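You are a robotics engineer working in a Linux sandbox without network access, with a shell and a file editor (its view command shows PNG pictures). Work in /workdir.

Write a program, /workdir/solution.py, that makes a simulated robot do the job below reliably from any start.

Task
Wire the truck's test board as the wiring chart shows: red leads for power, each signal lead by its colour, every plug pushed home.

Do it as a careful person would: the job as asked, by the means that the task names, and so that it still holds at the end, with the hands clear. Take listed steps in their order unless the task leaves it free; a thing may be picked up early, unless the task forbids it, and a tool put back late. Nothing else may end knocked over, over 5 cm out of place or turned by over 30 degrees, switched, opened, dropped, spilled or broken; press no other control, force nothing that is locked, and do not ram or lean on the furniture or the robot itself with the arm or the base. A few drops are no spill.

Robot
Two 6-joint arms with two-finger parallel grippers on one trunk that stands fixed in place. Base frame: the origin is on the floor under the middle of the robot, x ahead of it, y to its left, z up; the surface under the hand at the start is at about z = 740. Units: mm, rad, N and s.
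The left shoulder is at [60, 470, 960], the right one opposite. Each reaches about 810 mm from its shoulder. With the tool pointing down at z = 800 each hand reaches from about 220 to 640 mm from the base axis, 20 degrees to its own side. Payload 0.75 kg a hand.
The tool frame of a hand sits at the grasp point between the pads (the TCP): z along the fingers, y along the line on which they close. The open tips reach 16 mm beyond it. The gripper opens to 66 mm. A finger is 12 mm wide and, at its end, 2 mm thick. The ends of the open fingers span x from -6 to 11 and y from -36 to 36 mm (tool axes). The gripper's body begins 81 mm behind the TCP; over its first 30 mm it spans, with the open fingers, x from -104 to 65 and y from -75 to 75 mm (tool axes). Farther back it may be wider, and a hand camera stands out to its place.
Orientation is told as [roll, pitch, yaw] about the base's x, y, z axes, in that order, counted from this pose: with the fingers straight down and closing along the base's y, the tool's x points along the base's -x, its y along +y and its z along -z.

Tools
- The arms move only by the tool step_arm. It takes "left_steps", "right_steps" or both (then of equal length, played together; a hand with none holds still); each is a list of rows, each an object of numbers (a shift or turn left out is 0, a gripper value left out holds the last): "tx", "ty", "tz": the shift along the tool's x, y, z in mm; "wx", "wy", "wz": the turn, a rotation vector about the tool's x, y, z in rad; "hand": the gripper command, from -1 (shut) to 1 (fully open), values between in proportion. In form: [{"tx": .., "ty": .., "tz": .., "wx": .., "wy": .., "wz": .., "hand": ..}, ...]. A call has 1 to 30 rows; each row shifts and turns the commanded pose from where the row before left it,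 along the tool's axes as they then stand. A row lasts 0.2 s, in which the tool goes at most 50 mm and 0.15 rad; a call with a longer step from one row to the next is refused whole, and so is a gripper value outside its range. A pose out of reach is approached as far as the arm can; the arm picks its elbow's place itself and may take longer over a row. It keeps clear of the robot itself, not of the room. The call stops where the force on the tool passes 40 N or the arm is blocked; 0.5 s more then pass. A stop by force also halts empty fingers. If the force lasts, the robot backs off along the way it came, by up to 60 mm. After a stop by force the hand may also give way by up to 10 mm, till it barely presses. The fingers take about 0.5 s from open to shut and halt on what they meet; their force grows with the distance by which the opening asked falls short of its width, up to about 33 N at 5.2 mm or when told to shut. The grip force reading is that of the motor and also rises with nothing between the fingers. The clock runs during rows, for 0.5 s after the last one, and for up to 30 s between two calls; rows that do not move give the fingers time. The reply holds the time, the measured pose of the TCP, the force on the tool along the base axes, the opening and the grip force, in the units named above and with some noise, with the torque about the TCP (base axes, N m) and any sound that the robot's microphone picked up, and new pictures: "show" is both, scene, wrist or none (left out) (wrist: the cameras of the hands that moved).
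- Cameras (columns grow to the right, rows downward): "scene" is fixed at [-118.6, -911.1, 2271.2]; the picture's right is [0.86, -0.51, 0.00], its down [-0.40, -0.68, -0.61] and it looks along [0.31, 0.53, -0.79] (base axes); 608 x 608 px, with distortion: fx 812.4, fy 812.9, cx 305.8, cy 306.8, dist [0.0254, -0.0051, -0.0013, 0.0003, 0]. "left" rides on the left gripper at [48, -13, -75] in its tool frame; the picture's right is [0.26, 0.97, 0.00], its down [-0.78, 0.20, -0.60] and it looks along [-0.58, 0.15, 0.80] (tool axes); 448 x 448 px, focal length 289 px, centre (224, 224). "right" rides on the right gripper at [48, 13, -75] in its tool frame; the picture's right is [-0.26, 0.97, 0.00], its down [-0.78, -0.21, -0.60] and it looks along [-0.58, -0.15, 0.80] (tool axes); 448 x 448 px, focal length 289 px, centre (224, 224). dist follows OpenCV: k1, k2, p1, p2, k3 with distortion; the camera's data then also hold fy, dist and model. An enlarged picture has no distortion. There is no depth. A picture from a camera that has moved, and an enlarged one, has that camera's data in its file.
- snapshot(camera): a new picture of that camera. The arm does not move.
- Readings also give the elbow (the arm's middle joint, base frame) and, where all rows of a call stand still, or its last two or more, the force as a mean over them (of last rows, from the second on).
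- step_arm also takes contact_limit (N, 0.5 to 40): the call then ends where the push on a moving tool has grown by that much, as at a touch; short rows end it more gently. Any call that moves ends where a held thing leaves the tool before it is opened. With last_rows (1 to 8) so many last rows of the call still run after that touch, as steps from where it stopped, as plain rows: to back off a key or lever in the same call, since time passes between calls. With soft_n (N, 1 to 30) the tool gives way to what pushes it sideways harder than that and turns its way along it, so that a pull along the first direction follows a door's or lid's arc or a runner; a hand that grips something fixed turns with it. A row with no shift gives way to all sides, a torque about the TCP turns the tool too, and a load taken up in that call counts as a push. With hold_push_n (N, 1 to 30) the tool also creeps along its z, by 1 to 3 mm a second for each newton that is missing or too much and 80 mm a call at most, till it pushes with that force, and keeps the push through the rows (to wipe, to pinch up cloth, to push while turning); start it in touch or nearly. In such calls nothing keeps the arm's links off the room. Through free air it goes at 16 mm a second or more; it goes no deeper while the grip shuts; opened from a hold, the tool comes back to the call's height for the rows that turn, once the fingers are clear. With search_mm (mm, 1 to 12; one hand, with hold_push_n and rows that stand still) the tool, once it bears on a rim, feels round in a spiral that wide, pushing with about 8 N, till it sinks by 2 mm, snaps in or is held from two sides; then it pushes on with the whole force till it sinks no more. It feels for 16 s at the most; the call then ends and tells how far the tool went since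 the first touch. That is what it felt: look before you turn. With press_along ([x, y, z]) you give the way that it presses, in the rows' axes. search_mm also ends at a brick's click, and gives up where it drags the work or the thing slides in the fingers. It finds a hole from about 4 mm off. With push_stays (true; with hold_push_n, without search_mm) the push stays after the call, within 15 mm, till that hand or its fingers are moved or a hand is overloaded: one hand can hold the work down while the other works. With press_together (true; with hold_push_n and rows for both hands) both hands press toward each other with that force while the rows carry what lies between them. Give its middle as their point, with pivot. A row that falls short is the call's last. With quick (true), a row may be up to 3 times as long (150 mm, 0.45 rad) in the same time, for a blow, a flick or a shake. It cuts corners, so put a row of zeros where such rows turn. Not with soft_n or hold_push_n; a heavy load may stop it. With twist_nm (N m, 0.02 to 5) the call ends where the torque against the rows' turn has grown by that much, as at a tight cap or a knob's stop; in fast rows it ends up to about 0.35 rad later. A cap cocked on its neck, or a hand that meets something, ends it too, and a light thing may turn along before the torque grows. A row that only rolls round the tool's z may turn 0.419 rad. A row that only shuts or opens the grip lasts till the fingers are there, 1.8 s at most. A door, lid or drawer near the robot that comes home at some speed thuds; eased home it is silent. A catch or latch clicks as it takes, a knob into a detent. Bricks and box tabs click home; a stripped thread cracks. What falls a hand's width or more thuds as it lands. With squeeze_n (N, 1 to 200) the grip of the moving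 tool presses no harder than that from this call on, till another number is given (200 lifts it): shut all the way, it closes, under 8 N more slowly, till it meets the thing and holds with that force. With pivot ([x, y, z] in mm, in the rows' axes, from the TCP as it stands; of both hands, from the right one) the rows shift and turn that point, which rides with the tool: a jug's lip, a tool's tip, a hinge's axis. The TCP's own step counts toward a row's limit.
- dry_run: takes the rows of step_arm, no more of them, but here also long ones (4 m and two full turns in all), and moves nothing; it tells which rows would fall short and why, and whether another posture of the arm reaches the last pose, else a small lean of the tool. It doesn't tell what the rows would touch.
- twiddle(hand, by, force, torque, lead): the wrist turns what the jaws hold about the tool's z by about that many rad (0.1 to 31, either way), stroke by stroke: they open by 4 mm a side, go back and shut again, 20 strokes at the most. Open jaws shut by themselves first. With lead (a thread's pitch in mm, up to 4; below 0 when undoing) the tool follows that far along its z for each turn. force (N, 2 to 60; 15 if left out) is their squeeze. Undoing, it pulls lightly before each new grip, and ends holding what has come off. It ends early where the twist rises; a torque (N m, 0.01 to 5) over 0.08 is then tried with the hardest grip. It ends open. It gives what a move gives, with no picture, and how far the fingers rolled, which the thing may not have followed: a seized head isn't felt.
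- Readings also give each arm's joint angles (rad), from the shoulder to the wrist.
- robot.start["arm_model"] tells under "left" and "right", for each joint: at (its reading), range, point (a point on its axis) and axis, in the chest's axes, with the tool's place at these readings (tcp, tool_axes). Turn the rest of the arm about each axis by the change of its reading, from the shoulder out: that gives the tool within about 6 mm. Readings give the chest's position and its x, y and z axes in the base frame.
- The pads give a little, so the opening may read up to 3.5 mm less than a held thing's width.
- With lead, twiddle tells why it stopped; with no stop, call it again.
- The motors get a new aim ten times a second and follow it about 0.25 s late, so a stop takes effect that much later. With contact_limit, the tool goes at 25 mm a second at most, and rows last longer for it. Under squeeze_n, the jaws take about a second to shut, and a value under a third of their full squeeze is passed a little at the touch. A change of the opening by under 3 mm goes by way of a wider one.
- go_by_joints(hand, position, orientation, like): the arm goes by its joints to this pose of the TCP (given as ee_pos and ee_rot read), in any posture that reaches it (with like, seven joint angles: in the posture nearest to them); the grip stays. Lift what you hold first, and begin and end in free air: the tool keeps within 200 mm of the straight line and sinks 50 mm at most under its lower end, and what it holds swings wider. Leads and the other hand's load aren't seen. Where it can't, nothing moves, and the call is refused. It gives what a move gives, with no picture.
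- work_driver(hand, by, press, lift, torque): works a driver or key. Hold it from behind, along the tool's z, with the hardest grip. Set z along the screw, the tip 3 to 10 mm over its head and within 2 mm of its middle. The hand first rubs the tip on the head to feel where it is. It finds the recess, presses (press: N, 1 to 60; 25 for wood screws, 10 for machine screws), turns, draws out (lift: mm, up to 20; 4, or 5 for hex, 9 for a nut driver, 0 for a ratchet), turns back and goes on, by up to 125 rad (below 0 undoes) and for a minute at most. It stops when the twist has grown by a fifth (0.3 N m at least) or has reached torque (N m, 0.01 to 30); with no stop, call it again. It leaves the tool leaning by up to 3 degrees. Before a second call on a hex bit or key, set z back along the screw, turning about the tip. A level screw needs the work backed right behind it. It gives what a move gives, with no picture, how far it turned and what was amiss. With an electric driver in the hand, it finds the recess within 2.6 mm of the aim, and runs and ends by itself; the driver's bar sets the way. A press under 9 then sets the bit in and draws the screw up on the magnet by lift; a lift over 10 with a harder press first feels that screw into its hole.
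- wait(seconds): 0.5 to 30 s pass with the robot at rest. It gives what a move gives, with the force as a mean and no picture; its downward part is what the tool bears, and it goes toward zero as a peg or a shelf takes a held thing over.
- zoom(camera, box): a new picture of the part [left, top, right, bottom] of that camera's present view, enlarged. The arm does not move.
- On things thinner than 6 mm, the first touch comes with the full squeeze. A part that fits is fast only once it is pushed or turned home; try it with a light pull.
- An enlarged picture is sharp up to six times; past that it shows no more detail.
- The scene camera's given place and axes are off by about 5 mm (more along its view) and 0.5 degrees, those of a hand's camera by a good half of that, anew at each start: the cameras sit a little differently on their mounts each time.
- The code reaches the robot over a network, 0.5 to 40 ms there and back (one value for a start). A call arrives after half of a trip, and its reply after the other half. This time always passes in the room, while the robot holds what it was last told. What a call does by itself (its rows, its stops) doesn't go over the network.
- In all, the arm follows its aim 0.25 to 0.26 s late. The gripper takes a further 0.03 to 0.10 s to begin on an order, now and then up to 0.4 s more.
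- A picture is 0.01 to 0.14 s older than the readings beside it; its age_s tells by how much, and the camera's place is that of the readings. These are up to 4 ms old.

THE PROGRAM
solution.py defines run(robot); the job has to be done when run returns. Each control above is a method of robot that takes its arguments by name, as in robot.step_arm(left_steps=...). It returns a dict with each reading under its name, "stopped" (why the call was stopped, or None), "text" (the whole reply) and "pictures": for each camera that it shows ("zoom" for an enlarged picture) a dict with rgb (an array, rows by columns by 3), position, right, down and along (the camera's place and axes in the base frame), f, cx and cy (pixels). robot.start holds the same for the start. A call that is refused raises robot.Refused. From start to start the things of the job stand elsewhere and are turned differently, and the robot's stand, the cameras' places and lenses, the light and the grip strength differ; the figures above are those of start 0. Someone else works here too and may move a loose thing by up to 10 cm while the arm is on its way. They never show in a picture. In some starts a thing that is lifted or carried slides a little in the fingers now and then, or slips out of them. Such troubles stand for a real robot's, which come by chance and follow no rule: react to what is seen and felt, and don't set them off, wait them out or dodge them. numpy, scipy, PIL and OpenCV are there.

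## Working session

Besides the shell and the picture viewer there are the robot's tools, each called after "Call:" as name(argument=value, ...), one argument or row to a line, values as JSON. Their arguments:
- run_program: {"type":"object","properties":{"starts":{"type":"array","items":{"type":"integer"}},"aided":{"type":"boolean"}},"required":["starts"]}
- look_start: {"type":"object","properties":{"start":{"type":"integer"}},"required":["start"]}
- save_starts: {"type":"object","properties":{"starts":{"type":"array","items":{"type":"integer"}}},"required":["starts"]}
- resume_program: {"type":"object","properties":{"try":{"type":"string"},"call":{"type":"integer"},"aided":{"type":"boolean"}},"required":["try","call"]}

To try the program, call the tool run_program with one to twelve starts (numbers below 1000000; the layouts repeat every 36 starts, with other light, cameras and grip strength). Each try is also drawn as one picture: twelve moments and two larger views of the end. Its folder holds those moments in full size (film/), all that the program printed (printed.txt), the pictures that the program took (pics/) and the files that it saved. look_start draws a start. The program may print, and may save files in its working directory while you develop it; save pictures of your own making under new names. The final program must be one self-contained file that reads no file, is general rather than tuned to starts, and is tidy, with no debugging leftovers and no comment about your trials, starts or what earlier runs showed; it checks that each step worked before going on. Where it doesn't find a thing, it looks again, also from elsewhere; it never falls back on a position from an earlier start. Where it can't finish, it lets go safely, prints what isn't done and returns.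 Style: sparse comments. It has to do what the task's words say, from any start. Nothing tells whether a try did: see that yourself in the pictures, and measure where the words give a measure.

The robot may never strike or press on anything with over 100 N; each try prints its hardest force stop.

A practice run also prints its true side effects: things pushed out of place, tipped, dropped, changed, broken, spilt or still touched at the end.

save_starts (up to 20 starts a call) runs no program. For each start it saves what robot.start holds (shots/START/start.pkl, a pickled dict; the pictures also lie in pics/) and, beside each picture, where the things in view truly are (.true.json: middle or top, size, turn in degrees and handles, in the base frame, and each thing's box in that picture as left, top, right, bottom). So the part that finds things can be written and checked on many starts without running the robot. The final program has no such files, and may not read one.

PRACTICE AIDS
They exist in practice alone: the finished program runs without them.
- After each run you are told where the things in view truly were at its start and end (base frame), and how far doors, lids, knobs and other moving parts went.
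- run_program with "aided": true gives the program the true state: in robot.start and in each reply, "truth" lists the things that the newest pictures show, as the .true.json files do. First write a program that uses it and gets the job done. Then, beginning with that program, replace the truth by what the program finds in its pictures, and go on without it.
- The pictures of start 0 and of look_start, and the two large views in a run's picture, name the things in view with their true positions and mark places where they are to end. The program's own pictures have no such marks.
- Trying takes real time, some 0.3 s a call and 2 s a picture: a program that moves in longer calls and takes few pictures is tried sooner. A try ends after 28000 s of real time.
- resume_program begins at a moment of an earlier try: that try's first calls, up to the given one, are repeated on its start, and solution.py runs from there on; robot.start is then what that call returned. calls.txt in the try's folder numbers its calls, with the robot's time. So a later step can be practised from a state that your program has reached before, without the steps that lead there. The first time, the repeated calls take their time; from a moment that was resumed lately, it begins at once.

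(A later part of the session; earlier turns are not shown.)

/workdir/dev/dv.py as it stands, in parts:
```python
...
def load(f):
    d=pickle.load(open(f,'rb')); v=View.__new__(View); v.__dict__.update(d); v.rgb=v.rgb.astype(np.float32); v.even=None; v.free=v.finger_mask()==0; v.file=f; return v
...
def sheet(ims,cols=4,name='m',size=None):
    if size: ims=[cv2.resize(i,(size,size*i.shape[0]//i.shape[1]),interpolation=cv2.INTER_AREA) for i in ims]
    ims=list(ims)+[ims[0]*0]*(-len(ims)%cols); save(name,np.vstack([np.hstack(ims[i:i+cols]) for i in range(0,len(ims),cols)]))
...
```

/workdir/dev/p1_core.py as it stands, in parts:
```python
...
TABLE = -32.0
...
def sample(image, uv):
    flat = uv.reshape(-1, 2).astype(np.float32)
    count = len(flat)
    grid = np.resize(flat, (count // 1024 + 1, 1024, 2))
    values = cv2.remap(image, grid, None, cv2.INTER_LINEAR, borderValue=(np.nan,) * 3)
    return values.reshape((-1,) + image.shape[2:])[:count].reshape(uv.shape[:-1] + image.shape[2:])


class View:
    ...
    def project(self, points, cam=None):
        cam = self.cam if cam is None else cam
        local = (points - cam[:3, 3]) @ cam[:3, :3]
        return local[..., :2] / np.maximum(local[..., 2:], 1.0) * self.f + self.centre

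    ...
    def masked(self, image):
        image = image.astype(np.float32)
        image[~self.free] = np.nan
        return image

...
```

```bash
cd /workdir && cat dev/p2_plugs.py dev/dbg.py dev/e0.py dev/dv.py
```

```text
# ---------------------------------------------------------------- plugs

def ring(x, radius, count=12):
    angles = np.arange(count) * 2 * np.pi / count
    return np.c_[np.full(count, x), radius * np.cos(angles), radius * np.sin(angles)]


def block(back, front, y, z, bevel=0.4):
    corners = [(back, y - bevel, z - bevel), (back + bevel, y, z - bevel), (back + bevel, y - bevel, z),
               (front, y - bevel, z - bevel), (front - bevel, y, z - bevel), (front - bevel, y - bevel, z)]
    return np.array([(a, b * s, c * t) for a, b, c in corners for s in (1, -1) for t in (1, -1)])


class Shape:
    """A plug in its own frame: the origin is the middle of the body and x points into the socket."""

    def __init__(self, body, nose, sleeve_radius, width, facets):
        self.shoulder, self.tip = body[:, 0].max(), nose[:, 0].max()
        self.tail, self.rest = -self.shoulder - 9, body[:, 2].max()
        sleeve = np.vstack([ring(-self.shoulder, sleeve_radius), ring(self.tail, sleeve_radius)])
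        self.solids, self.width, self.facets = [body, nose, sleeve], width, facets


POWER = Shape(block(-10, 10, 7.87, 4.27), block(8, 18, 5.9, 2.8), 3.1, 16.0, 2)
SIGNAL = Shape(np.vstack([ring(-11, 5.1, 6), ring(-10.1, 6, 6), ring(10.1, 6, 6), ring(11, 5.1, 6)]),
               np.vstack([ring(11, 1.8), ring(23.3, 1.8), ring(24.5, 1.25), ring(25, 0.4)]), 2.7, 10.4, 6)

# For each colour: where it lies in the plane of hues, and the mix of channels in which it stands out.
HUES = {'yellow': (0.24, 0.71), 'red': (0.70, 0.37), 'orange': (0.48, 0.53), 'green': (-0.57, 0.06),
        'blue': (-0.25, -0.62), 'purple': (0.33, -0.41)}
DARK = (-0.33, -0.34, -0.33)
MIXES = {'yellow': (0, 1, -1), 'orange': (0.6, 0.2, -0.8), 'green': (-1.5, 2, -0.5), 'blue': (-0.7, -0.3, 1),
         'purple': (0.8, -1.8, 1), 'black': DARK}


def shape_of(colour):
    return POWER if colour == 'yellow' else SIGNAL


def plug_outline(view, shape, M, spacing):
    """Points on a plug's outline (in its own frame), their outward normals in the picture and their parts."""
    flats = [view.project(apply(M, solid)) for solid in shape.solids]
    hulls = [cv2.convexHull(uv.astype(np.float32), returnPoints=False)[:, 0] for uv in flats]
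    sides = [unit(uv[np.roll(hull, -1)] - uv[hull])[:, ::-1] * [1, -1] for uv, hull in zip(flats, hulls)]
    from_behind = apply(inverse(M), view.cam[:3, 3])[0] < -shape.shoulder
    points, normals, parts = [], [], []
    for k, (solid, uv, hull) in enumerate(zip(shape.solids, flats, hulls)):
        ends = np.roll(hull, -1)
        reach = np.r_[0, np.cumsum(np.linalg.norm(uv[ends] - uv[hull], axis=1))]
        along = np.arange(spacing / 2, reach[-1], spacing)
        edge = np.searchsorted(reach, along) - 1
        share = ((along - reach[edge]) / np.diff(reach)[edge])[:, None]
        at = solid[hull[edge]] * (1 - share) + solid[ends[edge]] * share
        here = view.project(apply(M, at))
        keep = at[:, 0] > shape.tail + 0.1
        for other in range(3):
            if other != k and not (k == 2 and from_behind):
                outside = np.einsum('nij,ij->ni', here[:, None] - flats[other][hulls[other]], sides[other])
                keep &= outside.max(1) > 0.3 * spacing
        if k == 2:
            keep &= at[:, 0] < -shape.shoulder - 0.1
        if k != 1 or shape is POWER:
            points.append(at[keep])
            normals.append(sides[k][edge[keep]])
            parts.append(np.full(keep.sum(), k))
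    return np.vstack(points), np.vstack(normals), np.concatenate(parts)


def fit_plug(view, colour, start, spread, reaches=(3.0, 2.0, 1.2, 0.7, 0.5), expected=None):
    """Fits a plug to its outline. `spread` is the doubt about `expected`, along and about its own axes.

    Returns the pose and the share of the outline in sight that fits.
    """
    shape, M = shape_of(colour), start
    expected = start if expected is None else expected
    frame = np.kron(np.eye(2), expected[:3, :3])
    prior = frame @ np.diag(1 / np.array(spread, float) ** 2) @ frame.T
    images = view.mixed(MIXES[colour]), view.mixed(DARK)
    scale = view.f / max(apply(inverse(view.cam), M[:3, 3])[2], 30.0)
    blur = max(0.8, 0.15 * scale)
    share = 0.0
    for reach in reaches:
        points, normals, parts = plug_outline(view, shape, M, max(0.8 * scale, 1.5))
        if len(points) < 8:
            return M, 0.0
        points = apply(M, points)
        offsets = np.arange(-reach * scale - 2 * blur, reach * scale + 2 * blur, blur / 2)
        spots = view.project(points)[:, None] + normals[:, None] * offsets[:, None]
        profile = np.where(parts[:, None] == 2, sample(images[1], spots), sample(images[0], spots))
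        response = -gaussian_filter1d(profile, 2, order=1, mode='nearest') * 5
        middle = np.isfinite(response[:, len(offsets) // 2])
        place, height = strongest(np.nan_to_num(response) * np.exp(-0.5 * (offsets / offsets[0]) ** 2), offsets)
        seen = middle & (height > 0.07)
        pull = np.einsum('ni,nij->nj', normals, view.motion(points))
        J = np.hstack([pull, np.cross(points - M[:3, 3], pull)])[seen]
        noise = np.hypot(0.3 * reach * scale, 0.3)
        step, _, misfit = robust_fit(J, place[seen], noise, gap(expected, M), prior)
        M = nudge(M, step)
        share = np.sum(misfit < 1.5) / (middle.sum() + 5)
    return M, share


def colour_maps(even):
    """How much each pixel of a white-balanced picture is of each lead's colour, from 0 to 1."""
    r, g, b = np.moveaxis(even, -1, 0)
    top = np.maximum(even.max(-1), 0.25)
    u, v = (r - g) / top, ((r + g) / 2 - b) / top
    strength, hue = np.hypot(u, v), np.arctan2(v, u)
    maps = {}
    for name, (hue_u, hue_v) in HUES.items():
        width = 0.2 if name in ('yellow', 'orange', 'red') else 0.4
        near = np.clip(2 - 2 * np.abs(wrap(hue - np.arctan2(hue_v, hue_u))) / width / 1.2, 0, 1)
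        maps[name] = near * np.clip((strength / np.hypot(hue_u, hue_v) - 0.35) / 0.3, 0, 1)
    maps['black'] = np.clip((0.55 - top) / 0.15, 0, 1) * np.clip((0.4 - strength) / 0.15, 0, 1)
    return maps


def find_plugs(view, colour, middle, half, level=None):
    """Plugs of a colour that lie within `half` (x, y) of `middle`, as (score, pose), the best first."""
    shape = shape_of(colour)
    level = TABLE + shape.rest if level is None else level
    xs = np.arange(middle[0] - half[0] - 30, min(middle[0] + half[0] + 30, 0))
    ys = np.arange(middle[1] - half[1] - 30, middle[1] + half[1] + 30)
    grid = np.stack(np.meshgrid(xs, ys, [level], indexing='ij'), -1)[:, :, 0]
    maps = colour_maps(view.balanced())
    own, dark = (np.nan_to_num(sample(view.masked(maps[name]), view.project(grid))) for name in (colour, 'black'))
    dx, dy = np.mgrid[-26:27, -26:27]
    headings = np.arange(24) * np.pi / 12
    scores = []
    for heading in headings:
        along = dx * np.cos(heading) + dy * np.sin(heading)
        across = np.abs(dy * np.cos(heading) - dx * np.sin(heading))
        front = shape.tip if shape is POWER else shape.shoulder
        side = 7 if shape is POWER else 5
        body = (along > -shape.shoulder) & (along < front - 1) & (across < np.where(along < shape.shoulder, side, 5))
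        around = (np.abs(along) < 12) & (across > side + 4) & (across < side + 7)
        around |= (along > front + 4) & (along < front + 7) & (across < side)
        sleeve = (along > shape.tail) & (along < -shape.shoulder - 2) & (across < 2.5)
        scores.append(cv2.filter2D(own, -1, np.float32(body / body.sum() - 0.5 * around / around.sum()))
                      + 0.3 * cv2.filter2D(dark, -1, np.float32(sleeve / sleeve.sum())))
    scores = np.array(scores)
    best, found = scores.max(0), []
    while best.max() > 0.62:
        i, j = np.unravel_index(best.argmax(), best.shape)
        found.append((best[i, j], pose(turn(Z * headings[scores[:, i, j].argmax()]), grid[i, j])))
        best[np.linalg.norm(grid - grid[i, j], axis=-1) < 13] = 0
    return found


# ---- debugging aids
import pickle, time
np.set_printoptions(precision=2, suppress=True, linewidth=200)
_count = [0]
def dump(view, tag, **more):
    _count[0] += 1
    d = dict(rgb=view.rgb.astype(np.uint8), f=view.f, centre=view.centre, cam=view.cam, mount=view.mount, cast=view.cast, width=view.width, name=view.arm.name, tag=tag, **more)
    pickle.dump(d, open('v%04d_%s.pkl' % (_count[0], tag), 'wb'))

class Rec:
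    def __init__(self, robot):
        self.robot, self.start, self.Refused, self.log, self.t0, self.wait_time = robot, robot.start, robot.Refused, [], time.time(), 0
    def __getattr__(self, name):
        def call(**kw):
            t = time.time(); r = getattr(self.robot, name)(**kw); self.wait_time += time.time() - t
            self.log.append((name, kw, {k: v for k, v in r.items() if k not in ('pictures', 'text')}, time.time() - t))
            return r
        return call
    def save(self):
        pickle.dump(({k: v for k, v in self.start.items() if k != 'pictures'}, self.log), open('log.pkl', 'wb'))
        print('real %.0f s, in calls %.0f s, %d calls' % (time.time() - self.t0, self.wait_time, len(self.log)))


def setup(robot):
    c = Calibration(); arms = {}
    for h in ('left', 'right'):
        a = arms[h] = Arm(robot, h, c)
        v = a.look([60, 100, 388, 428]); a.mount, q = find_mount(v)
        v = a.look(); ok = c.sight(v)
        g = np.stack(np.meshgrid(np.arange(-200, -10, 5.), np.arange(-400, 400, 5.)), -1)
        px = sample(v.masked(v.rgb), v.project(np.concatenate([g, np.full(g.shape[:2] + (1,), TABLE)], -1))).reshape(-1, 3)
        w = np.nanmedian(px, 0); a.cast = (w / w.mean()).astype(np.float32)
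        ok2 = c.sight(a.look([112, 112, 336, 336]))
        print(h, a.mount[:3, 3], q, ok, ok2, c.state[:4], a.cast)
    return c, arms

def hand_at(p, yaw, lean):
    """tip centre at p"""
    R = hand_axes(yaw, lean)
    return pose(R, np.array(p) - R @ [TIP_X, 0, TIP_Z])

def goto(a, T, tag='', n=3, tol=1.0, **kw):
    aim = T
    for k in range(n):
        r = a.go(aim, rest=2, **kw); kw.pop('opening', None)
        e = gap(T, a.tool())
        print(tag, 't=%.1f' % r['clock'], 'err', e[:3], np.degrees(e[3:]), 'F', a.force, r['stopped'])
        if np.linalg.norm(e[:3]) < tol: break


def restore(robot):
    s0 = pickle.load(open('/workdir/shots/0/start.pkl', 'rb'))
    for k in ('arm_model', 'chest position'): robot.start.setdefault(k, s0[k])
    robot.start.update({k: v for k, v in robot.wait(seconds=0.5).items()})
    d = pickle.load(open('/workdir/runs/007_start0/state_right.pkl', 'rb'))
    c = Calibration(); arms = {h: Arm(robot, h, c) for h in ('left', 'right')}
    c.state, c.cov = d['state'], d['cov']
    for h, a in arms.items():
        a.mount, a.cast = d['mounts'][h]; a.G = pickle.load(open('/workdir/runs/007_start0/state_%s.pkl' % h, 'rb'))['G']
    return c, arms

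def in_hand(a, col, G, tag):
    M = a.tool() @ G
    v = a.look_at(M[:3, 3] + [15, 0, 0], 170); M = a.tool() @ G
    M, q = fit_plug(v, col, M, (2, 1, 2, .15, .15, .05)); dump(v, tag, plugs=[(col, M)])
    G2 = inverse(a.tool()) @ M
    print(' held', tag, '%.2f' % q, G2[:3, 3], np.degrees(gap(G2, G)[3:]), 'w', a.width)
    return G2


BAND = np.array([3, 11, 9, 17, 10, 10]) * 1e-3
def play(a, qs, rest=2):
    rows = []
    for q in qs:
        M = a.forward(q)[0]; s = gap(M, a.cmd); R = a.cmd[:3, :3]
        rows.append(dict(zip(('tx', 'ty', 'tz', 'wx', 'wy', 'wz'), np.r_[R.T @ s[:3], R.T @ s[3:]].tolist()))); a.cmd = M
    return a.send(rows + [{'tx': 0.0}] * rest)

import sys,glob; sys.path.insert(0,'/workdir/dev')
from u import pickle,save
exec(open('/workdir/dev/p1_core.py').read()); exec(open('/workdir/dev/p2_plugs.py').read())
np.set_printoptions(precision=2,suppress=True,linewidth=200)
def load(f):
    d=pickle.load(open(f,'rb')); v=View.__new__(View); v.__dict__.update(d); v.rgb=v.rgb.astype(np.float32); v.even=None; v.free=v.finger_mask()==0; v.file=f; return v
def run_dir(n): return glob.glob('/workdir/runs/%03d_*'%int(n))[0]
def views(n,pat='*'): return [load(f) for f in sorted(glob.glob(run_dir(n)+'/v[0-9]*_'+pat+'.pkl'))]
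def draw(v,board=True,plugs=None,fingers=True,gain=1):
    im=np.clip(v.rgb*gain,0,255).astype(np.uint8)
    if board:
        for a,b in zip(v.project(EDGE_AT-EDGE_HALF),v.project(EDGE_AT+EDGE_HALF)):
            if abs(a).max()<2000: cv2.line(im,tuple((a*16).astype(int)),tuple((b*16).astype(int)),(255,0,255),1,cv2.LINE_AA,4)
    if fingers:
        c,_=cv2.findContours((~v.free).astype(np.uint8),cv2.RETR_LIST,cv2.CHAIN_APPROX_NONE); cv2.drawContours(im,c,-1,(0,120,120),1)
    for col,M in (plugs if plugs is not None else getattr(v,'plugs',[])):
        for s in shape_of(col).solids: cv2.polylines(im,[cv2.convexHull(np.clip(v.project(apply(M,s))*16,-1e6,1e6).astype(np.int32))],True,(255,255,255),1,cv2.LINE_AA,4)
    cv2.putText(im,v.file.split('/')[-1][1:-4],(3,14),0,.5,(255,0,0),1,cv2.LINE_AA)
    return im
def sheet(ims,cols=4,name='m',size=None):
    if size: ims=[cv2.resize(i,(size,size*i.shape[0]//i.shape[1]),interpolation=cv2.INTER_AREA) for i in ims]
    ims=list(ims)+[ims[0]*0]*(-len(ims)%cols); save(name,np.vstack([np.hstack(ims[i:i+cols]) for i in range(0,len(ims),cols)]))
if __name__=='__main__':
    fs=sorted(glob.glob(run_dir(sys.argv[1])+'/v[0-9]*.pkl')); sel=[]
    for a in sys.argv[2].split(','):
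        if a[0].isdigit():
            lo,_,hi=a.partition('-'); sel+=[f for f in fs if int(lo)<=int(f.split('/')[-1][1:5])<=int(hi or lo)]
        else: sel+=[f for f in fs if a in f.split('/')[-1]]
    raw='raw' in sys.argv
    ims=[draw(load(f),not raw,[] if raw else None,not raw) for f in sel[:24]]
    sheet(ims,min(len(ims),4 if len(ims)<=12 else 6),size=None if len(ims)<=8 else 380 if len(ims)<=12 else 300)
```

```bash
cd /workdir && cat dev/e1.py dev/e5.py dev/u.py; python3 -c "
import pickle,numpy as np
s=pickle.load(open('shots/0/start.pkl','rb'))
print({k:v for k,v in s.items() if k not in ('pictures','text')})
"; cat shots/0/pics/*scene.true.json | head -c 5000
```

```text
def locate(a, c, col, p, M=None, spread=(3, 3, 1, .1, .1, .2)):
    v = a.look(); ok = c.sight(v)
    if M is None:
        M = min(find_plugs(v, col, p, (25, 25)), key=lambda f: np.linalg.norm(f[1][:2, 3] - p[:2]) - 50 * f[0])[1]
    M, q = fit_plug(v, col, M, spread); dump(v, 'wide', plugs=[(col, M)])
    v = a.look_at(M[:3, 3], 150)
    M, q2 = fit_plug(v, col, M, spread); dump(v, 'zoom', plugs=[(col, M)])
    print(' plug', ok, '%.2f %.2f' % (q, q2), M[:3, 3], np.degrees(turn_of(M[:3, :3])))
    return M

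def in_hand(a, col, G, tag):
    M = a.tool() @ G
    v = a.look_at(M[:3, 3], 150); M = a.tool() @ G
    M, q = fit_plug(v, col, M, (2, 1, 2, .15, .15, .05)); dump(v, tag, plugs=[(col, M)])
    G2 = inverse(a.tool()) @ M
    print(' held', tag, '%.2f' % q, G2[:3, 3], np.degrees(gap(G2, G)[3:]), 'w', a.width)
    return G2

def run(robot):
    c, arms = setup(robot)
    for h, col, p, k, lean in (('left', 'yellow', (-46, 162, TABLE + 4.3), 6, 0.5), ('right', 'blue', (-40, -57, TABLE + 5.2), 14, 0.6)):
        a = arms[h]; p = np.array(p); sh = shape_of(col)
        goto(a, hand_at(p + [-25, 0, 60], 0, lean), 'above', n=1)
        M = locate(a, c, col, p)
        p = M[:3, 3].copy(); p[2] = TABLE + sh.rest; yaw = np.arctan2(M[1, 0], M[0, 0])
        goto(a, hand_at(p + [0, 0, 14], yaw, lean), 'near', n=2, opening=sh.width + 14)
        M = locate(a, c, col, p, M); p[:2] = M[:2, 3]; yaw = np.arctan2(M[1, 0], M[0, 0])
        goto(a, hand_at(p + [0, 0, -0.5], yaw, lean), 'down', n=3, speed=6)
        M = locate(a, c, col, p, M); G = inverse(a.tool()) @ M; print('G', G[:3, 3])
        a.grip(0); print('grip', a.width, a.reply[h + '_grip_force'])
        G = in_hand(a, col, G, 'shut')
        goto(a, shifted(a.tool(), [-15, 0, 35]), 'lift', n=1, speed=15)
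        G = in_hand(a, col, G, 'lift')
        goal = pose(np.eye(3), [-sh.tip - 8, socket_y(k), 0])
        if col != 'yellow':
            roll = np.arctan2((a.tool() @ G)[2, 1], (a.tool() @ G)[1, 1]); goal[:3, :3] = turn(X * roll)
        goto(a, goal @ inverse(G), 'front', n=2, speed=25)
        for i in range(3):
            v = a.look(); print(c.sight(v), v.share); dump(v, 'front', plugs=[(col, a.tool() @ G)])
            G = in_hand(a, col, G, 'front')
            goto(a, goal @ inverse(G), 'front', n=1)
        dump(a.look_at([0, socket_y(k), 0], 200), 'last', plugs=[(col, a.tool() @ G)])
        pickle.dump(dict(state=c.state, cov=c.cov, G=G, mounts={n: (b.mount, b.cast) for n, b in arms.items()}), open('state_%s.pkl' % h, 'wb'))
        print(repr(c.state), repr(G), repr(a.mount), repr(a.cast))
    robot.snapshot(camera='scene')

def run(robot):
    robot = Rec(robot); print(time.ctime())
    c, arms = setup(robot); rng = np.random.default_rng(0); S = []
    for h, a in arms.items():
        n = 0
        while n < 14:
            T = hand_at([rng.uniform(-110, -50), a.side * rng.uniform(30, 400), rng.uniform(10, 50)], rng.uniform(-.4, .4), rng.uniform(.35, .8))
            if a.joints_for(T) is None: continue
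            n += 1
            a.go(T, rest=3); v = a.look(); pred = v.cam.copy(); ok = c.sight(v)
            S.append((h, a.q.copy(), ok, v.share, pred, v.cam, c.state.copy(), a.mount))
            a.go(shifted(a.tool(), rng.normal(size=3) * 8), rest=3)
        a.go(hand_at([-200, a.side * 300, 180], 0, .2))
    pickle.dump(S, open('sights.pkl', 'wb')); robot.save()
import json,cv2,numpy as np,pickle,glob,os
from scipy.spatial.transform import Rotation as Rot
np.set_printoptions(precision=2,suppress=True,linewidth=200)
def loadpic(f):
    f=f[:-4] if f.endswith('.png') else f
    d=json.load(open(f+'.json')); d={k:(np.array(v) if isinstance(v,list) else v) for k,v in d.items()}
    d['rgb']=cv2.imread(f+'.png')[...,::-1].copy(); return d
def camR(p):
    R=np.array([p['right'],p['down'],p['along']]).T
    u,_,v=np.linalg.svd(R); return u@v
def ray(p,u,v): return camR(p)@np.array([(u-p['cx'])/p['f'],(v-p['cy'])/p['f'],1])
def onz(p,u,v,z):
    r=ray(p,u,v); return p['position']+r*(z-p['position'][2])/r[2]
def proj(p,P):
    q=(P-p['position'])@camR(p); return q[...,:2]/q[...,2:]*p['f']+[p['cx'],p['cy']]
def rectify(p,O,U,V,nu,nv,s):
    g=np.stack(np.meshgrid(np.arange(nu*s)/s,np.arange(nv*s)/s),-1)
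    uv=proj(p,np.array(O)+g[...,:1]*np.array(U)+g[...,1:]*np.array(V)).astype(np.float32)
    return cv2.remap(p['rgb'],uv[...,0],uv[...,1],cv2.INTER_CUBIC)
def grid(im,s,step=10):
    im=im.copy()
    for k in range(0,im.shape[1],s*step): im[:6,k]=255; im[-6:,k]=255
    for k in range(0,im.shape[0],s*step): im[k,:6]=255; im[k,-6:]=255
    return im
def save(n,im): cv2.imwrite(f'/workdir/out/{n}.png',np.ascontiguousarray(im[...,::-1]))
{'stopped': None, 'clock': 0.0, 'left_ee_pos': [327.1, 133.2, 1011.7], 'left_ee_rot': [0.012, 0.009, -0.002], 'left_contact_force': [0.6, 0.8, 0.4], 'left_wrist_torque': [-0.02, -0.01, 0.03], 'left_grip_width': 65.9, 'left_grip_force': 0.1, 'left_joint angles': [0.901, 0.258, 0.0, 1.393, 0.0, 1.508, 0.897], 'left_elbow': [143.0, 365.0, 1235.1], 'right_ee_pos': [319.0, -151.8, 1052.0], 'right_ee_rot': [-0.009, 0.009, 0.005], 'right_contact_force': [0.0, 0.5, 0.0], 'right_wrist_torque': [-0.03, 0.01, -0.02], 'right_grip_width': 65.9, 'right_grip_force': 0.1, 'right_joint angles': [0.887, 0.182, 0.0, 1.363, 0.002, 1.609, 0.881], 'right_elbow': [131.0, -381.9, 1243.9], 'chest position': [0.1, -0.0, 959.7], 'chest axes': [[1.0, 0.0, 0.0], [0.0, 1.0, 0.0], [0.0, 0.0, 1.0]], 'arm_model': {'left': {'at': [0.90007, 0.25744, 0.0, 1.39207, -0.00052, 1.50796, 0.89675], 'range': [[-3.05433, 3.05433], [-1.81514, 1.22173], [0.0, 0.0], [0.03491, 3.10669], [-3.05433, 3.05433], [-1.8326, 2.19911], [-3.05433, 3.05433]], 'point': [[60.0, 470.0, -48.0], [60.0, 470.0, 0.0], [60.0, 470.0, 0.0], [143.3, 365.0, 275.0], [267.2, 208.9, 259.2], [329.1, 130.8, 251.4], [328.1, 132.1, 146.7]], 'axis': [[0.0, 0.0, -1.0], [0.7834, 0.6215, 0.0], [0.0, 0.0, 0.0], [0.7834, 0.6215, 0.0], [-0.6196, 0.781, 0.0786], [0.7834, 0.6215, 0.0005], [0.0095, -0.0127, 0.9999]], 'slides':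 [False, False, False, False, False, False, False], 'tcp': [327.3, 133.3, 51.7], 'tool_axes': [[-1.0, 0.0026, 0.0088], [0.0027, 0.9999, 0.0127], [-0.0087, 0.0127, -0.9999]]}, 'right': {'at': [0.8875, 0.18186, 0.0, 1.36363, 0.00105, 1.60867, 0.88209], 'range': [[-3.05433, 3.05433], [-1.81514, 1.22173], [0.0, 0.0], [0.03491, 3.10669], [-3.05433, 3.05433], [-1.8326, 2.19911], [-3.05433, 3.05433]], 'point': [[60.0, -470.0, -48.1], [60.0, -470.0, 0.0], [60.0, -470.0, 0.0], [131.2, -382.5, 284.3], [257.5, -227.5, 289.3], [320.6, -149.9, 291.8], [319.7, -150.9, 187.1]], 'axis': [[0.0, 0.0, 1.0], [-0.7755, 0.6314, 0.0], [0.0, 0.0, 0.0], [-0.7755, 0.6314, 0.0], [0.6312, 0.7752, 0.0252], [-0.7755, 0.6314, 0.001], [-0.0088, -0.0092, -0.9999]], 'slides': [False, False, False, False, False, False, False], 'tcp': [318.9, -151.8, 92.1], 'tool_axes': [[-1.0, -0.0045, 0.008], [-0.0046, 0.9999, -0.0092], [-0.008, -0.0092, -0.9999]]}}}
{"time_s": 0.0, "things": [{"name": "red power lead", "centre": [377.0, 409.0, 743.0], "corners": [[318.0, 401.0, 742.0], [448.0, 376.0, 744.0], [455.0, 417.0, 744.0], [325.0, 435.0, 742.0]], "top_z": 744.0, "box": [192, 217, 243, 244]}, {"name": "power plug", "centre": [472.0, 414.0, 744.0], "size": [16.0, 9.0, 37.0], "yaw": -100.0, "tilt": 90, "foot_top_z": [740.0, 749.0]}, {"name": "power plug", "centre": [465.0, 373.0, 744.0], "size": [16.0, 9.0, 37.0], "yaw": -100.0, "tilt": 90, "foot_top_z": [740.0, 749.0]}, {"name": "red power lead", "centre": [420.0, 231.0, 747.0], "corners": [[372.0, 252.0, 747.0], [369.0, 205.0, 747.0], [493.0, 215.0, 745.0], [494.0, 257.0, 744.0]], "top_z": 752.0, "box": [242, 252, 286, 287]}, {"name": "power plug", "centre": [511.0, 257.0, 744.0], "size": [16.0, 9.0, 37.0], "yaw": -91.0, "tilt": 90, "foot_top_z": [740.0, 749.0]},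 {"name": "power plug", "centre": [511.0, 215.0, 744.0], "size": [16.0, 9.0, 37.0], "yaw": -91.0, "tilt": 90, "foot_top_z": [740.0, 749.0]}, {"name": "red power lead", "centre": [360.0, 258.0, 743.0], "corners": [[304.0, 278.0, 742.0], [407.0, 195.0, 744.0], [433.0, 229.0, 744.0], [325.0, 305.0, 742.0]], "top_z": 744.0, "box": [211, 264, 269, 283]}, {"name": "power plug", "centre": [447.0, 218.0, 744.0], "size": [16.0, 9.0, 37.0], "yaw": -127.0, "tilt": 90, "foot_top_z": [740.0, 749.0], "box": [269, 266, 278, 272]}, {"name": "power plug", "centre": [421.0, 185.0, 744.0], "size": [16.0, 9.0, 37.0], "yaw": -127.0, "tilt": 90, "foot_top_z": [740.0, 749.0]}, {"name": "red power lead", "centre": [393.0, 137.0, 743.0], "corners": [[335.0, 122.0, 742.0], [467.0, 112.0, 744.0], [470.0, 154.0, 744.0], [338.0, 156.0, 742.0]], "top_z": 744.0, "box": [248, 295, 279, 318]}, {"name": "power plug", "centre": [487.0, 153.0, 744.0], "size": [16.0, 9.0, 37.0], "yaw": -93.0, "tilt": 90, "foot_top_z": [740.0, 749.0]}, {"name": "power plug", "centre": [485.0, 111.0, 744.0], "size": [16.0, 9.0, 37.0], "yaw": -93.0, "tilt": 90, "foot_top_z": [740.0, 749.0]}, {"name": "red power lead", "centre": [385.0, 54.0, 743.0], "corners": [[326.0, 42.0, 742.0], [458.0, 26.0, 744.0], [462.0, 68.0, 744.0], [330.0, 76.0, 742.0]], "top_z": 744.0, "box": [261, 323, 277, 344]}, {"name": "power plug", "centre": [479.0, 66.0, 744.0], "size": [16.0, 9.0, 37.0], "yaw": -95.0, "tilt": 90, "foot_top_z": [740.0, 749.0], "box": [313, 304, 326, 312]}, {"name": "power plug", "centre": [475.0, 25.0, 744.0], "size": [16.0, 9.0, 37.0], "yaw": -95.0, "tilt": 90, "foot_top_z": [740.0, 749.0]}, {"name": "black signal lead", "centre": [413.0, -182.0, 742.0], "corners": [[350.0, -186.0, 741.0], [354.0, -210.0, 742.0], [477.0, -185.0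, 745.0], [490.0, -145.0, 745.0]], "top_z": 745.0, "box": [328, 372, 379, 423]}]}
```

View /workdir/start0/pics/000_scene.png

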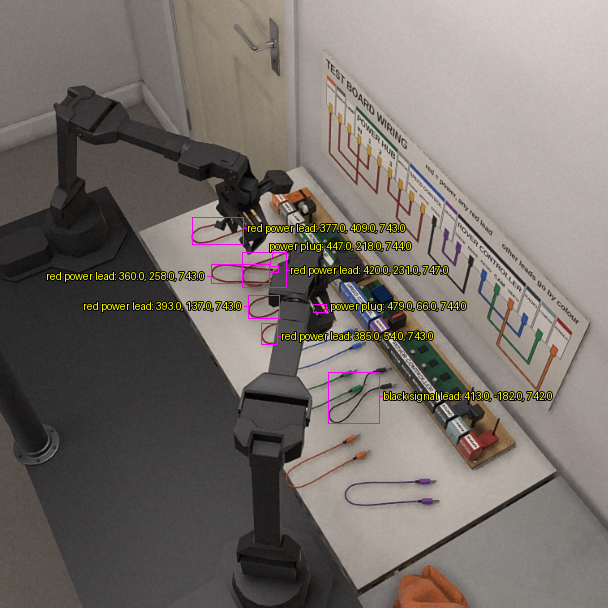

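```bash
cd /workdir && cat dev/m9.py dev/m8.py; python3 - <<'E'
import sys; sys.path.insert(0,'dev')
from dv import *
V=pickle.load(open('out/vstart.pkl','rb'))
print(type(V), len(V)); 
x=V[0] if not isinstance(V,dict) else list(V.items())[0]
print(type(x), [type(a) for a in x] if isinstance(x,(list,tuple)) else x.keys())
E
```

```text
from dv import *
class Rb: pass
for run in ('013_start1','013_start3','013_start4'):
    st,log=pickle.load(open(f'runs/{run}/log.pkl','rb')); r=Rb(); r.start=st; S=pickle.load(open(f'runs/{run}/sights.pkl','rb'))
    c=Calibration(); c.state=S[-1][6]; print(run)
    for h,q,ok,share,pred,cam,state,mount in S:
        if run!='013_start1' and h=='left': continue
        a=Arm(r,h,c); M,J=a.forward(q); e=gap(cam,pred); tip=gap(cam@inverse(mount),pred@inverse(mount))
        com=M[:3,3]+M[:3,:3]@[5,0,-120]; tq=(J[:3]+np.cross(J[3:].T,com-M[:3,3]).T)[2]
        print(h[0],q,'%.2f'%share,'tip',tip[:3].round(1),'off',np.round(state[a.part]*1000).astype(int),'lever',tq[3:].round().astype(int))
from dv import *
V=pickle.load(open('out/vstart.pkl','rb'))
class Rb: pass
out=[]
for s in range(36):
    st=pickle.load(open(f'shots/{s}/start.pkl','rb')); v=max(zip(V[s],('left','right')),key=lambda t:t[0].share); p=st['pictures'][v[1]]
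    out.append((s,)+tuple((np.array(p['position'])-v[0].cam[:3,3])[:2].round().astype(int).tolist()))
print(out)
<class 'dict'> 36
<class 'tuple'> [<class 'int'>, <class 'list'>]
```

```bash
cd /workdir && cat > dev/n1.py <<'E'
from dv import *
V=pickle.load(open('out/vstart.pkl','rb'))
ims=[]
for s in map(int,sys.argv[1:]):
    row=[]
    for v in V[s]:
        xs=np.arange(60,-330,-1.); ys=np.arange(560,-560,-1.)
        g=np.stack(np.meshgrid(xs,ys,[TABLE+2],indexing='ij'),-1)[:,:,0]
        row.append(sample(v.masked(v.rgb),v.project(g)))
    w=np.clip((ys+60)/120,0,1)[None,:,None]*0.98+.01
    a,b=row; wa=np.isfinite(a)*w; wb=np.isfinite(b)*(1-w)
    im=(np.nan_to_num(a)*wa+np.nan_to_num(b)*wb)/(wa+wb+1e-6)
    ims.append(np.clip(im,0,255).astype(np.uint8))
sheet(ims,1)
E
python3 dev/n1.py 0 5 13 18
```

```text
(no output)
```

View /workdir/out/m.png

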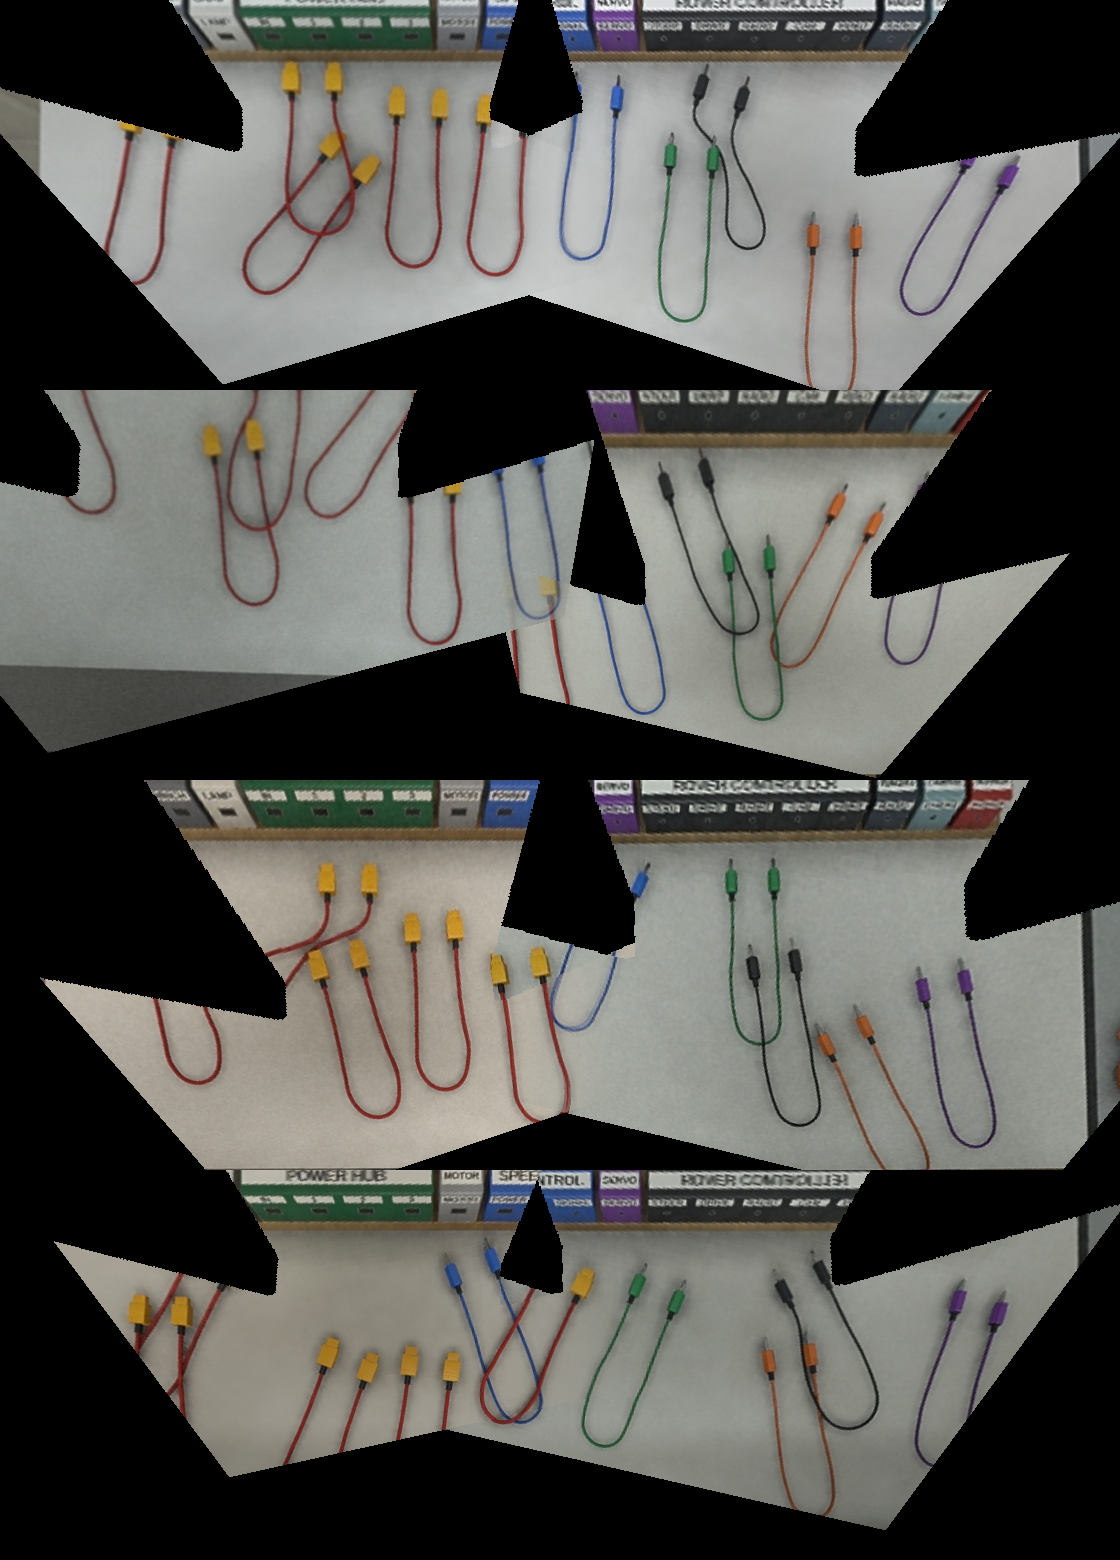

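```bash
cd /workdir && cat dev/e3.py dev/e4.py; tail -n 40 runs/011_start0/printed.txt | cut -c1-200; python3 - <<'E'
import pickle,numpy as np
np.set_printoptions(precision=3,suppress=True,linewidth=200)
for k in (0,5,13,18,30):
    s=pickle.load(open(f'shots/{k}/start.pkl','rb'))
    for h in ('left','right'):
        m=s['arm_model'][h]; P=np.array(m['point']); q=m['at']
        u=P[3]-P[1]; f=P[5]-P[3]
        print(k,h,s['chest position'],np.array(s['chest axes']).ravel()[[1,2,5]],P[1],np.linalg.norm(u).round(2),np.linalg.norm(f).round(2),np.linalg.norm(m['tcp']-P[5]).round(2),np.arccos(u[2]/np.linalg.norm(u))-q[1],np.arccos(f[2]/np.linalg.norm(f))-q[1]-q[3])
E
```

```text
BAND = np.array([3, 11, 9, 17, 10, 10]) * 1e-3
def play(a, qs, rest=2):
    rows = []
    for q in qs:
        M = a.forward(q)[0]; s = gap(M, a.cmd); R = a.cmd[:3, :3]
        rows.append(dict(zip(('tx', 'ty', 'tz', 'wx', 'wy', 'wz'), np.r_[R.T @ s[:3], R.T @ s[3:]].tolist()))); a.cmd = M
    return a.send(rows + [{'tx': 0.0}] * rest)

def run(robot):
    c, arms = restore(robot)
    rng = np.random.default_rng(1)
    for h in ('right', 'left'):
        a = arms[h]; G = a.G
        a.go(shifted(a.tool(), [-30, 0, 10]))
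        a.cmd = a.reading; qc = a.q.copy(); q0 = a.q.copy()
        J = a.forward(q0)[1]; s = np.sign(np.linalg.solve(J, [1, 0, 0, 0, 0, 0])); print(h, np.linalg.solve(J, [10, 0, 0, 0, 0, 0]) * 1000)
        def tip(q): return apply(a.forward(q)[0] @ G, [22, 0, 0])
        def A(back, n):
            return lambda qc: [qc - s * (2 * BAND + back)] * 2 + [qc - s * (2 * BAND + back) * (1 - (k + 1) / n) for k in range(n)]
        def D(n, hold):
            return lambda qc: [qc + s * (-1) ** k * BAND * (2.4 - 1.6 * k / (n - 1)) for k in range(n) for _ in range(hold)] + [qc]
        for name, proc in (('A15/1', A(0.015, 1)), ('A15/4', A(0.015, 4)), ('D8/1', D(8, 1))):
            for trial in range(2):
                want = q0 + rng.normal(size=6) * 0.006
                qc = qc + want - a.q
                out = []
                for it in range(4):
                    play(a, proc(qc)); e = want - a.q
                    out.append('%s %s' % (np.round(tip(want) - tip(a.q), 1), np.round(e * 1000).astype(int)))
                    qc = qc + e
                print(name, *out, sep=' | ')
            e1 = a.q.copy(); a.take(robot.wait(seconds=1.0)); print('  drift', np.round(tip(a.q) - tip(e1), 1), 'lag', np.round((qc - a.q) * 1000))

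def run(robot):
    c, arms = restore(robot)
    for h, col, k in (('left', 'yellow', 6),):
        a = arms[h]; G = a.G; sh = shape_of(col)
        r = a.send([{'tx': 0.0}] * 5, hold_push_n=15, search_mm=6, press_along=(a.tool()[:3, :3].T @ X).tolist()); print(r.get('heard'))
        tip = lambda: apply(a.tool() @ G, [sh.tip, 0, 0]) - [0, socket_y(k), 0]
        a.cmd = a.reading; q0 = a.q.copy(); D = []
        T0 = a.reading
        def qat(d): return a.solve(shifted(T0, d), q0)
        for d in [(3,0,0),(6,0,0),(9,0,0),(4,5,0),(4,10,0),(4,0,0),(4,-6,0),(4,-12,0),(4,0,0),(4,0,5),(4,0,10),(4,0,0),(4,0,-5),(4,0,-10),(4,0,0),(7,7,7),(11,14,14),(2,0,0)]:
            qc = qat(np.array(d, float)); r = play(a, [qc], rest=4)
            J = a.forward(a.q)[1]; tau = -(J[:3].T @ r[h + '_mean force'] / 1000 + J[3:].T @ r[h + '_wrist_torque'])
            D.append((qc - a.q, tau)); print(d, tip(), r[h + '_mean force'], r[h + '_wrist_torque'], np.round((qc - a.q) * 1000), tau)
        lag, tau = map(np.array, zip(*D))
        for j in range(6):
            A = np.c_[tau[:, j], np.ones(len(lag))]; x = np.linalg.lstsq(A, lag[:, j], rcond=None)[0]; print(j, x * 1000, (A @ x - lag[:, j]).std() * 1000)
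pre [-7.25 -3.42 -1.17]
pre [-4.42  0.54  0.54]
pre [-6.14 -1.11  0.39]
try [ 3.86  0.01 -0.46] [-4.  -3.2  0.5] None
try [ 1.36  2.53 -0.62] [-9.4 -4.3  3.9] None
try [ 3.86 -0.17 -0.25] [-4.  -2.6  0.5] None
try [ 2.56 -0.03 -0.14] [-1.9  0.2 -0.4] None
push 10 [ 6.4   0.07 -0.1 ] [-4.13, -2.08, 1.28] []
push 14 [ 9.57  0.29 -0.37] [-7.49, -3.79, 2.35] []
push 18 [13.64  0.46 -0.34] [-8.36, -4.26, 3.32] [('heard', 'snap')]
push 22 [14.92  0.68 -0.66] [-14.05, -6.0, 7.05] []
push 26 [15.26  1.03 -1.7 ] [-23.94, -10.31, 13.46] []
push 30 [17.1   1.09 -3.27] [-26.07, -12.12, 14.37] []
push 34 [18.89  0.8  -4.39] [-31.27, -14.5, 16.54] []
Traceback (most recent call last):
  File "solution.py", line 788, in run
    r = play(a, [qat(x) + s * BAND + bias], rest=2); print('push', x, tip(), r[h + '_mean force'], [(q, r[q]) for q in r if 'sound' in q or 'hear' in q])
                                                                             ~^^^^^^^^^^^^^^^^^^^
KeyError: 'right_mean force'
0 left [0.1, -0.0, 959.7] [0. 0. 0.] [ 60. 470.   0.] 305.92 299.88 199.72 0.19606054914344212 6.583576657082091e-05
0 right [0.1, -0.0, 959.7] [0. 0. 0.] [  60. -470.    0.] 305.86 300.05 199.72 0.19587851682352478 0.00030807906292329434
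5 left [0.1, 0.0, 960.2] [0. 0. 0.] [ 60. 470.   0.] 305.83 300.01 199.71 0.19581297595756902 5.864604101035731e-05
5 right [0.1, 0.0, 960.2] [0. 0. 0.] [  60. -470.    0.] 305.85 299.98 199.73 0.19596704517750552 -0.000181974557954101
13 left [0.1, 0.0, 960.2] [0. 0. 0.] [ 60. 470.   0.] 305.9 299.97 199.73 0.1960367873312454 8.528810476138293e-05
13 right [0.1, 0.0, 960.2] [0. 0. 0.] [  60. -470.    0.] 305.85 300.02 199.82 0.19581380466047316 -6.596240997969183e-05
18 left [0.3, -0.2, 960.2] [0. 0. 0.] [ 60. 470.   0.] 305.89 299.91 199.73 0.19604805223668165 0.0002566627560147694
18 right [0.3, -0.2, 960.2] [0. 0. 0.] [  60. -470.    0.] 305.82 299.98 199.73 0.19596795559949753 -0.00016235132743536163
30 left [-0.0, -0.1, 959.9] [0. 0. 0.] [ 60. 470.   0.] 305.85 299.92 199.72 0.19618094665244995 -0.00018711858574937956
30 right [-0.0, -0.1, 959.9] [0. 0. 0.] [  60. -470.    0.] 305.84 299.99 199.72 0.1960291399667083 7.523595877989564e-05
```

```bash
cd /workdir && cat dev/m5.py dev/m6.py dev/m7.py; python3 - <<'E'
import pickle,numpy as np,glob,json
np.set_printoptions(precision=0,suppress=True,linewidth=200)
print([tuple(np.round(pickle.load(open(f'shots/{k}/start.pkl','rb'))['pictures']['scene']['position']).astype(int).tolist()) for k in range(0,36,3)])
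E
```

```text
from dv import *
class Rb: pass
for run in ('013_start1','013_start3','013_start4'):
    st,log=pickle.load(open(f'runs/{run}/log.pkl','rb')); r=Rb(); r.start=st
    for h in ('left','right'):
        a=Arm(r,h,Calibration()); cmd=a.reading.copy(); D=[]; qc=a.q.copy()
        for name,kw,rep,t in log:
            if name!='step_arm' or h+'_steps' not in kw: continue
            q0=a.q.copy()
            for row in kw[h+'_steps']:
                g=lambda k:row.get(k,0.); cmd=cmd@pose(turn([g('wx'),g('wy'),g('wz')]),[g('tx'),g('ty'),g('tz')])
            a.take(rep); qc=a.solve(cmd,a.q)
            if any('reach' in k for k in rep) or rep['stopped']: print('short',[k for k in rep if 'reach' in k]); break
            if h+'_mean force' not in rep: continue
            J=a.forward(a.q)[1]; tau=-(J[:3].T@rep[h+'_mean force']/1000+J[3:].T@rep[h+'_wrist_torque'])
            D.append((a.q.copy(),qc-a.q,tau,a.q-q0))
        q,lag,tau,dq=map(np.array,zip(*D)); print(run,h,len(q))
        for j in range(6):
            A=np.c_[tau[:,j],np.ones(len(q))]; x=np.linalg.lstsq(A,lag[:,j],rcond=None)[0]
            mv=np.abs(dq[:,j])>.03; B=np.c_[np.sign(dq[mv,j]),np.ones(mv.sum())]; y=np.linalg.lstsq(B,lag[mv,j],rcond=None)[0]
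            print('  j%d compl %.1f mrad/Nm off %.1f res %.1f | band %.1f off %.1f res %.1f | tau sd %.2f'%(j,x[0]*1e3,x[1]*1e3,(A@x-lag[:,j]).std()*1e3,y[0]*1e3,y[1]*1e3,(B@y-lag[mv,j]).std()*1e3,tau[:,j].std()))
from dv import *
class Rb: pass
for run in ('013_start1',):
    st,log=pickle.load(open(f'runs/{run}/log.pkl','rb')); r=Rb(); r.start=st
    for h in ('left','right'):
        a=Arm(r,h,Calibration()); print(a.limits.T)
        for name,kw,rep,t in log:
            if name!='step_arm' or h+'_steps' not in kw: continue
            cmd=a.reading.copy(); qs=[a.q]
            for row in kw[h+'_steps']:
                g=lambda k:row.get(k,0.); cmd=cmd@pose(turn([g('wx'),g('wy'),g('wz')]),[g('tx'),g('ty'),g('tz')]); q=a.solve(cmd,qs[-1]); qs.append(qs[-1] if q is None else q)
            a.take(rep)
            for k in rep:
                if 'reach' in k: print(h,rep[k],len(qs)-1,'from',qs[0],'to',qs[-1],'at',a.q,'maxstep',np.abs(np.diff(qs,axis=0)).max(0),gap(cmd,a.reading))
from dv import *
class Rb: pass
r=Rb(); r.start=pickle.load(open('shots/0/start.pkl','rb')); c=Calibration(); c.state[0]=0; a=Arm(r,'left',c)
def hand_at(p,yaw,lean):
    R=hand_axes(yaw,lean); return pose(R,np.array(p)-R@[TIP_X,0,TIP_Z])
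ys=range(520,-201,-60)
for z,xs in ((0,(470,500,530,560,590,610)),(-29,(300,350,400,450,500,550,590))):
  print('z',z,'    '+' '.join('%9d'%y for y in ys))
  for x in xs:
    row=[]
    for y in ys:
        ok=''
        for l in range(10,56,5):
            q=a.joints_for(hand_at([x,y,z],0,np.radians(l)))
            ok+='.' if q is None or q[1]>1.16 or q[2]<.5 else 'x' if q[4]<.3 else 'o' if q[4]<.45 else '#'
        row.append(ok[1:])
    print('%8d '%x,*row)
[(-119, -911, 2271), (290, 26, 1873), (-101, -650, 1963), (202, -826, 1487), (188, 1155, 1646), (72, -1077, 1578), (133, -762, 1521), (112, -1021, 1682), (269, 649, 1637), (82, -870, 1904), (31, -1122, 1606), (-35, 401, 1666)]
```

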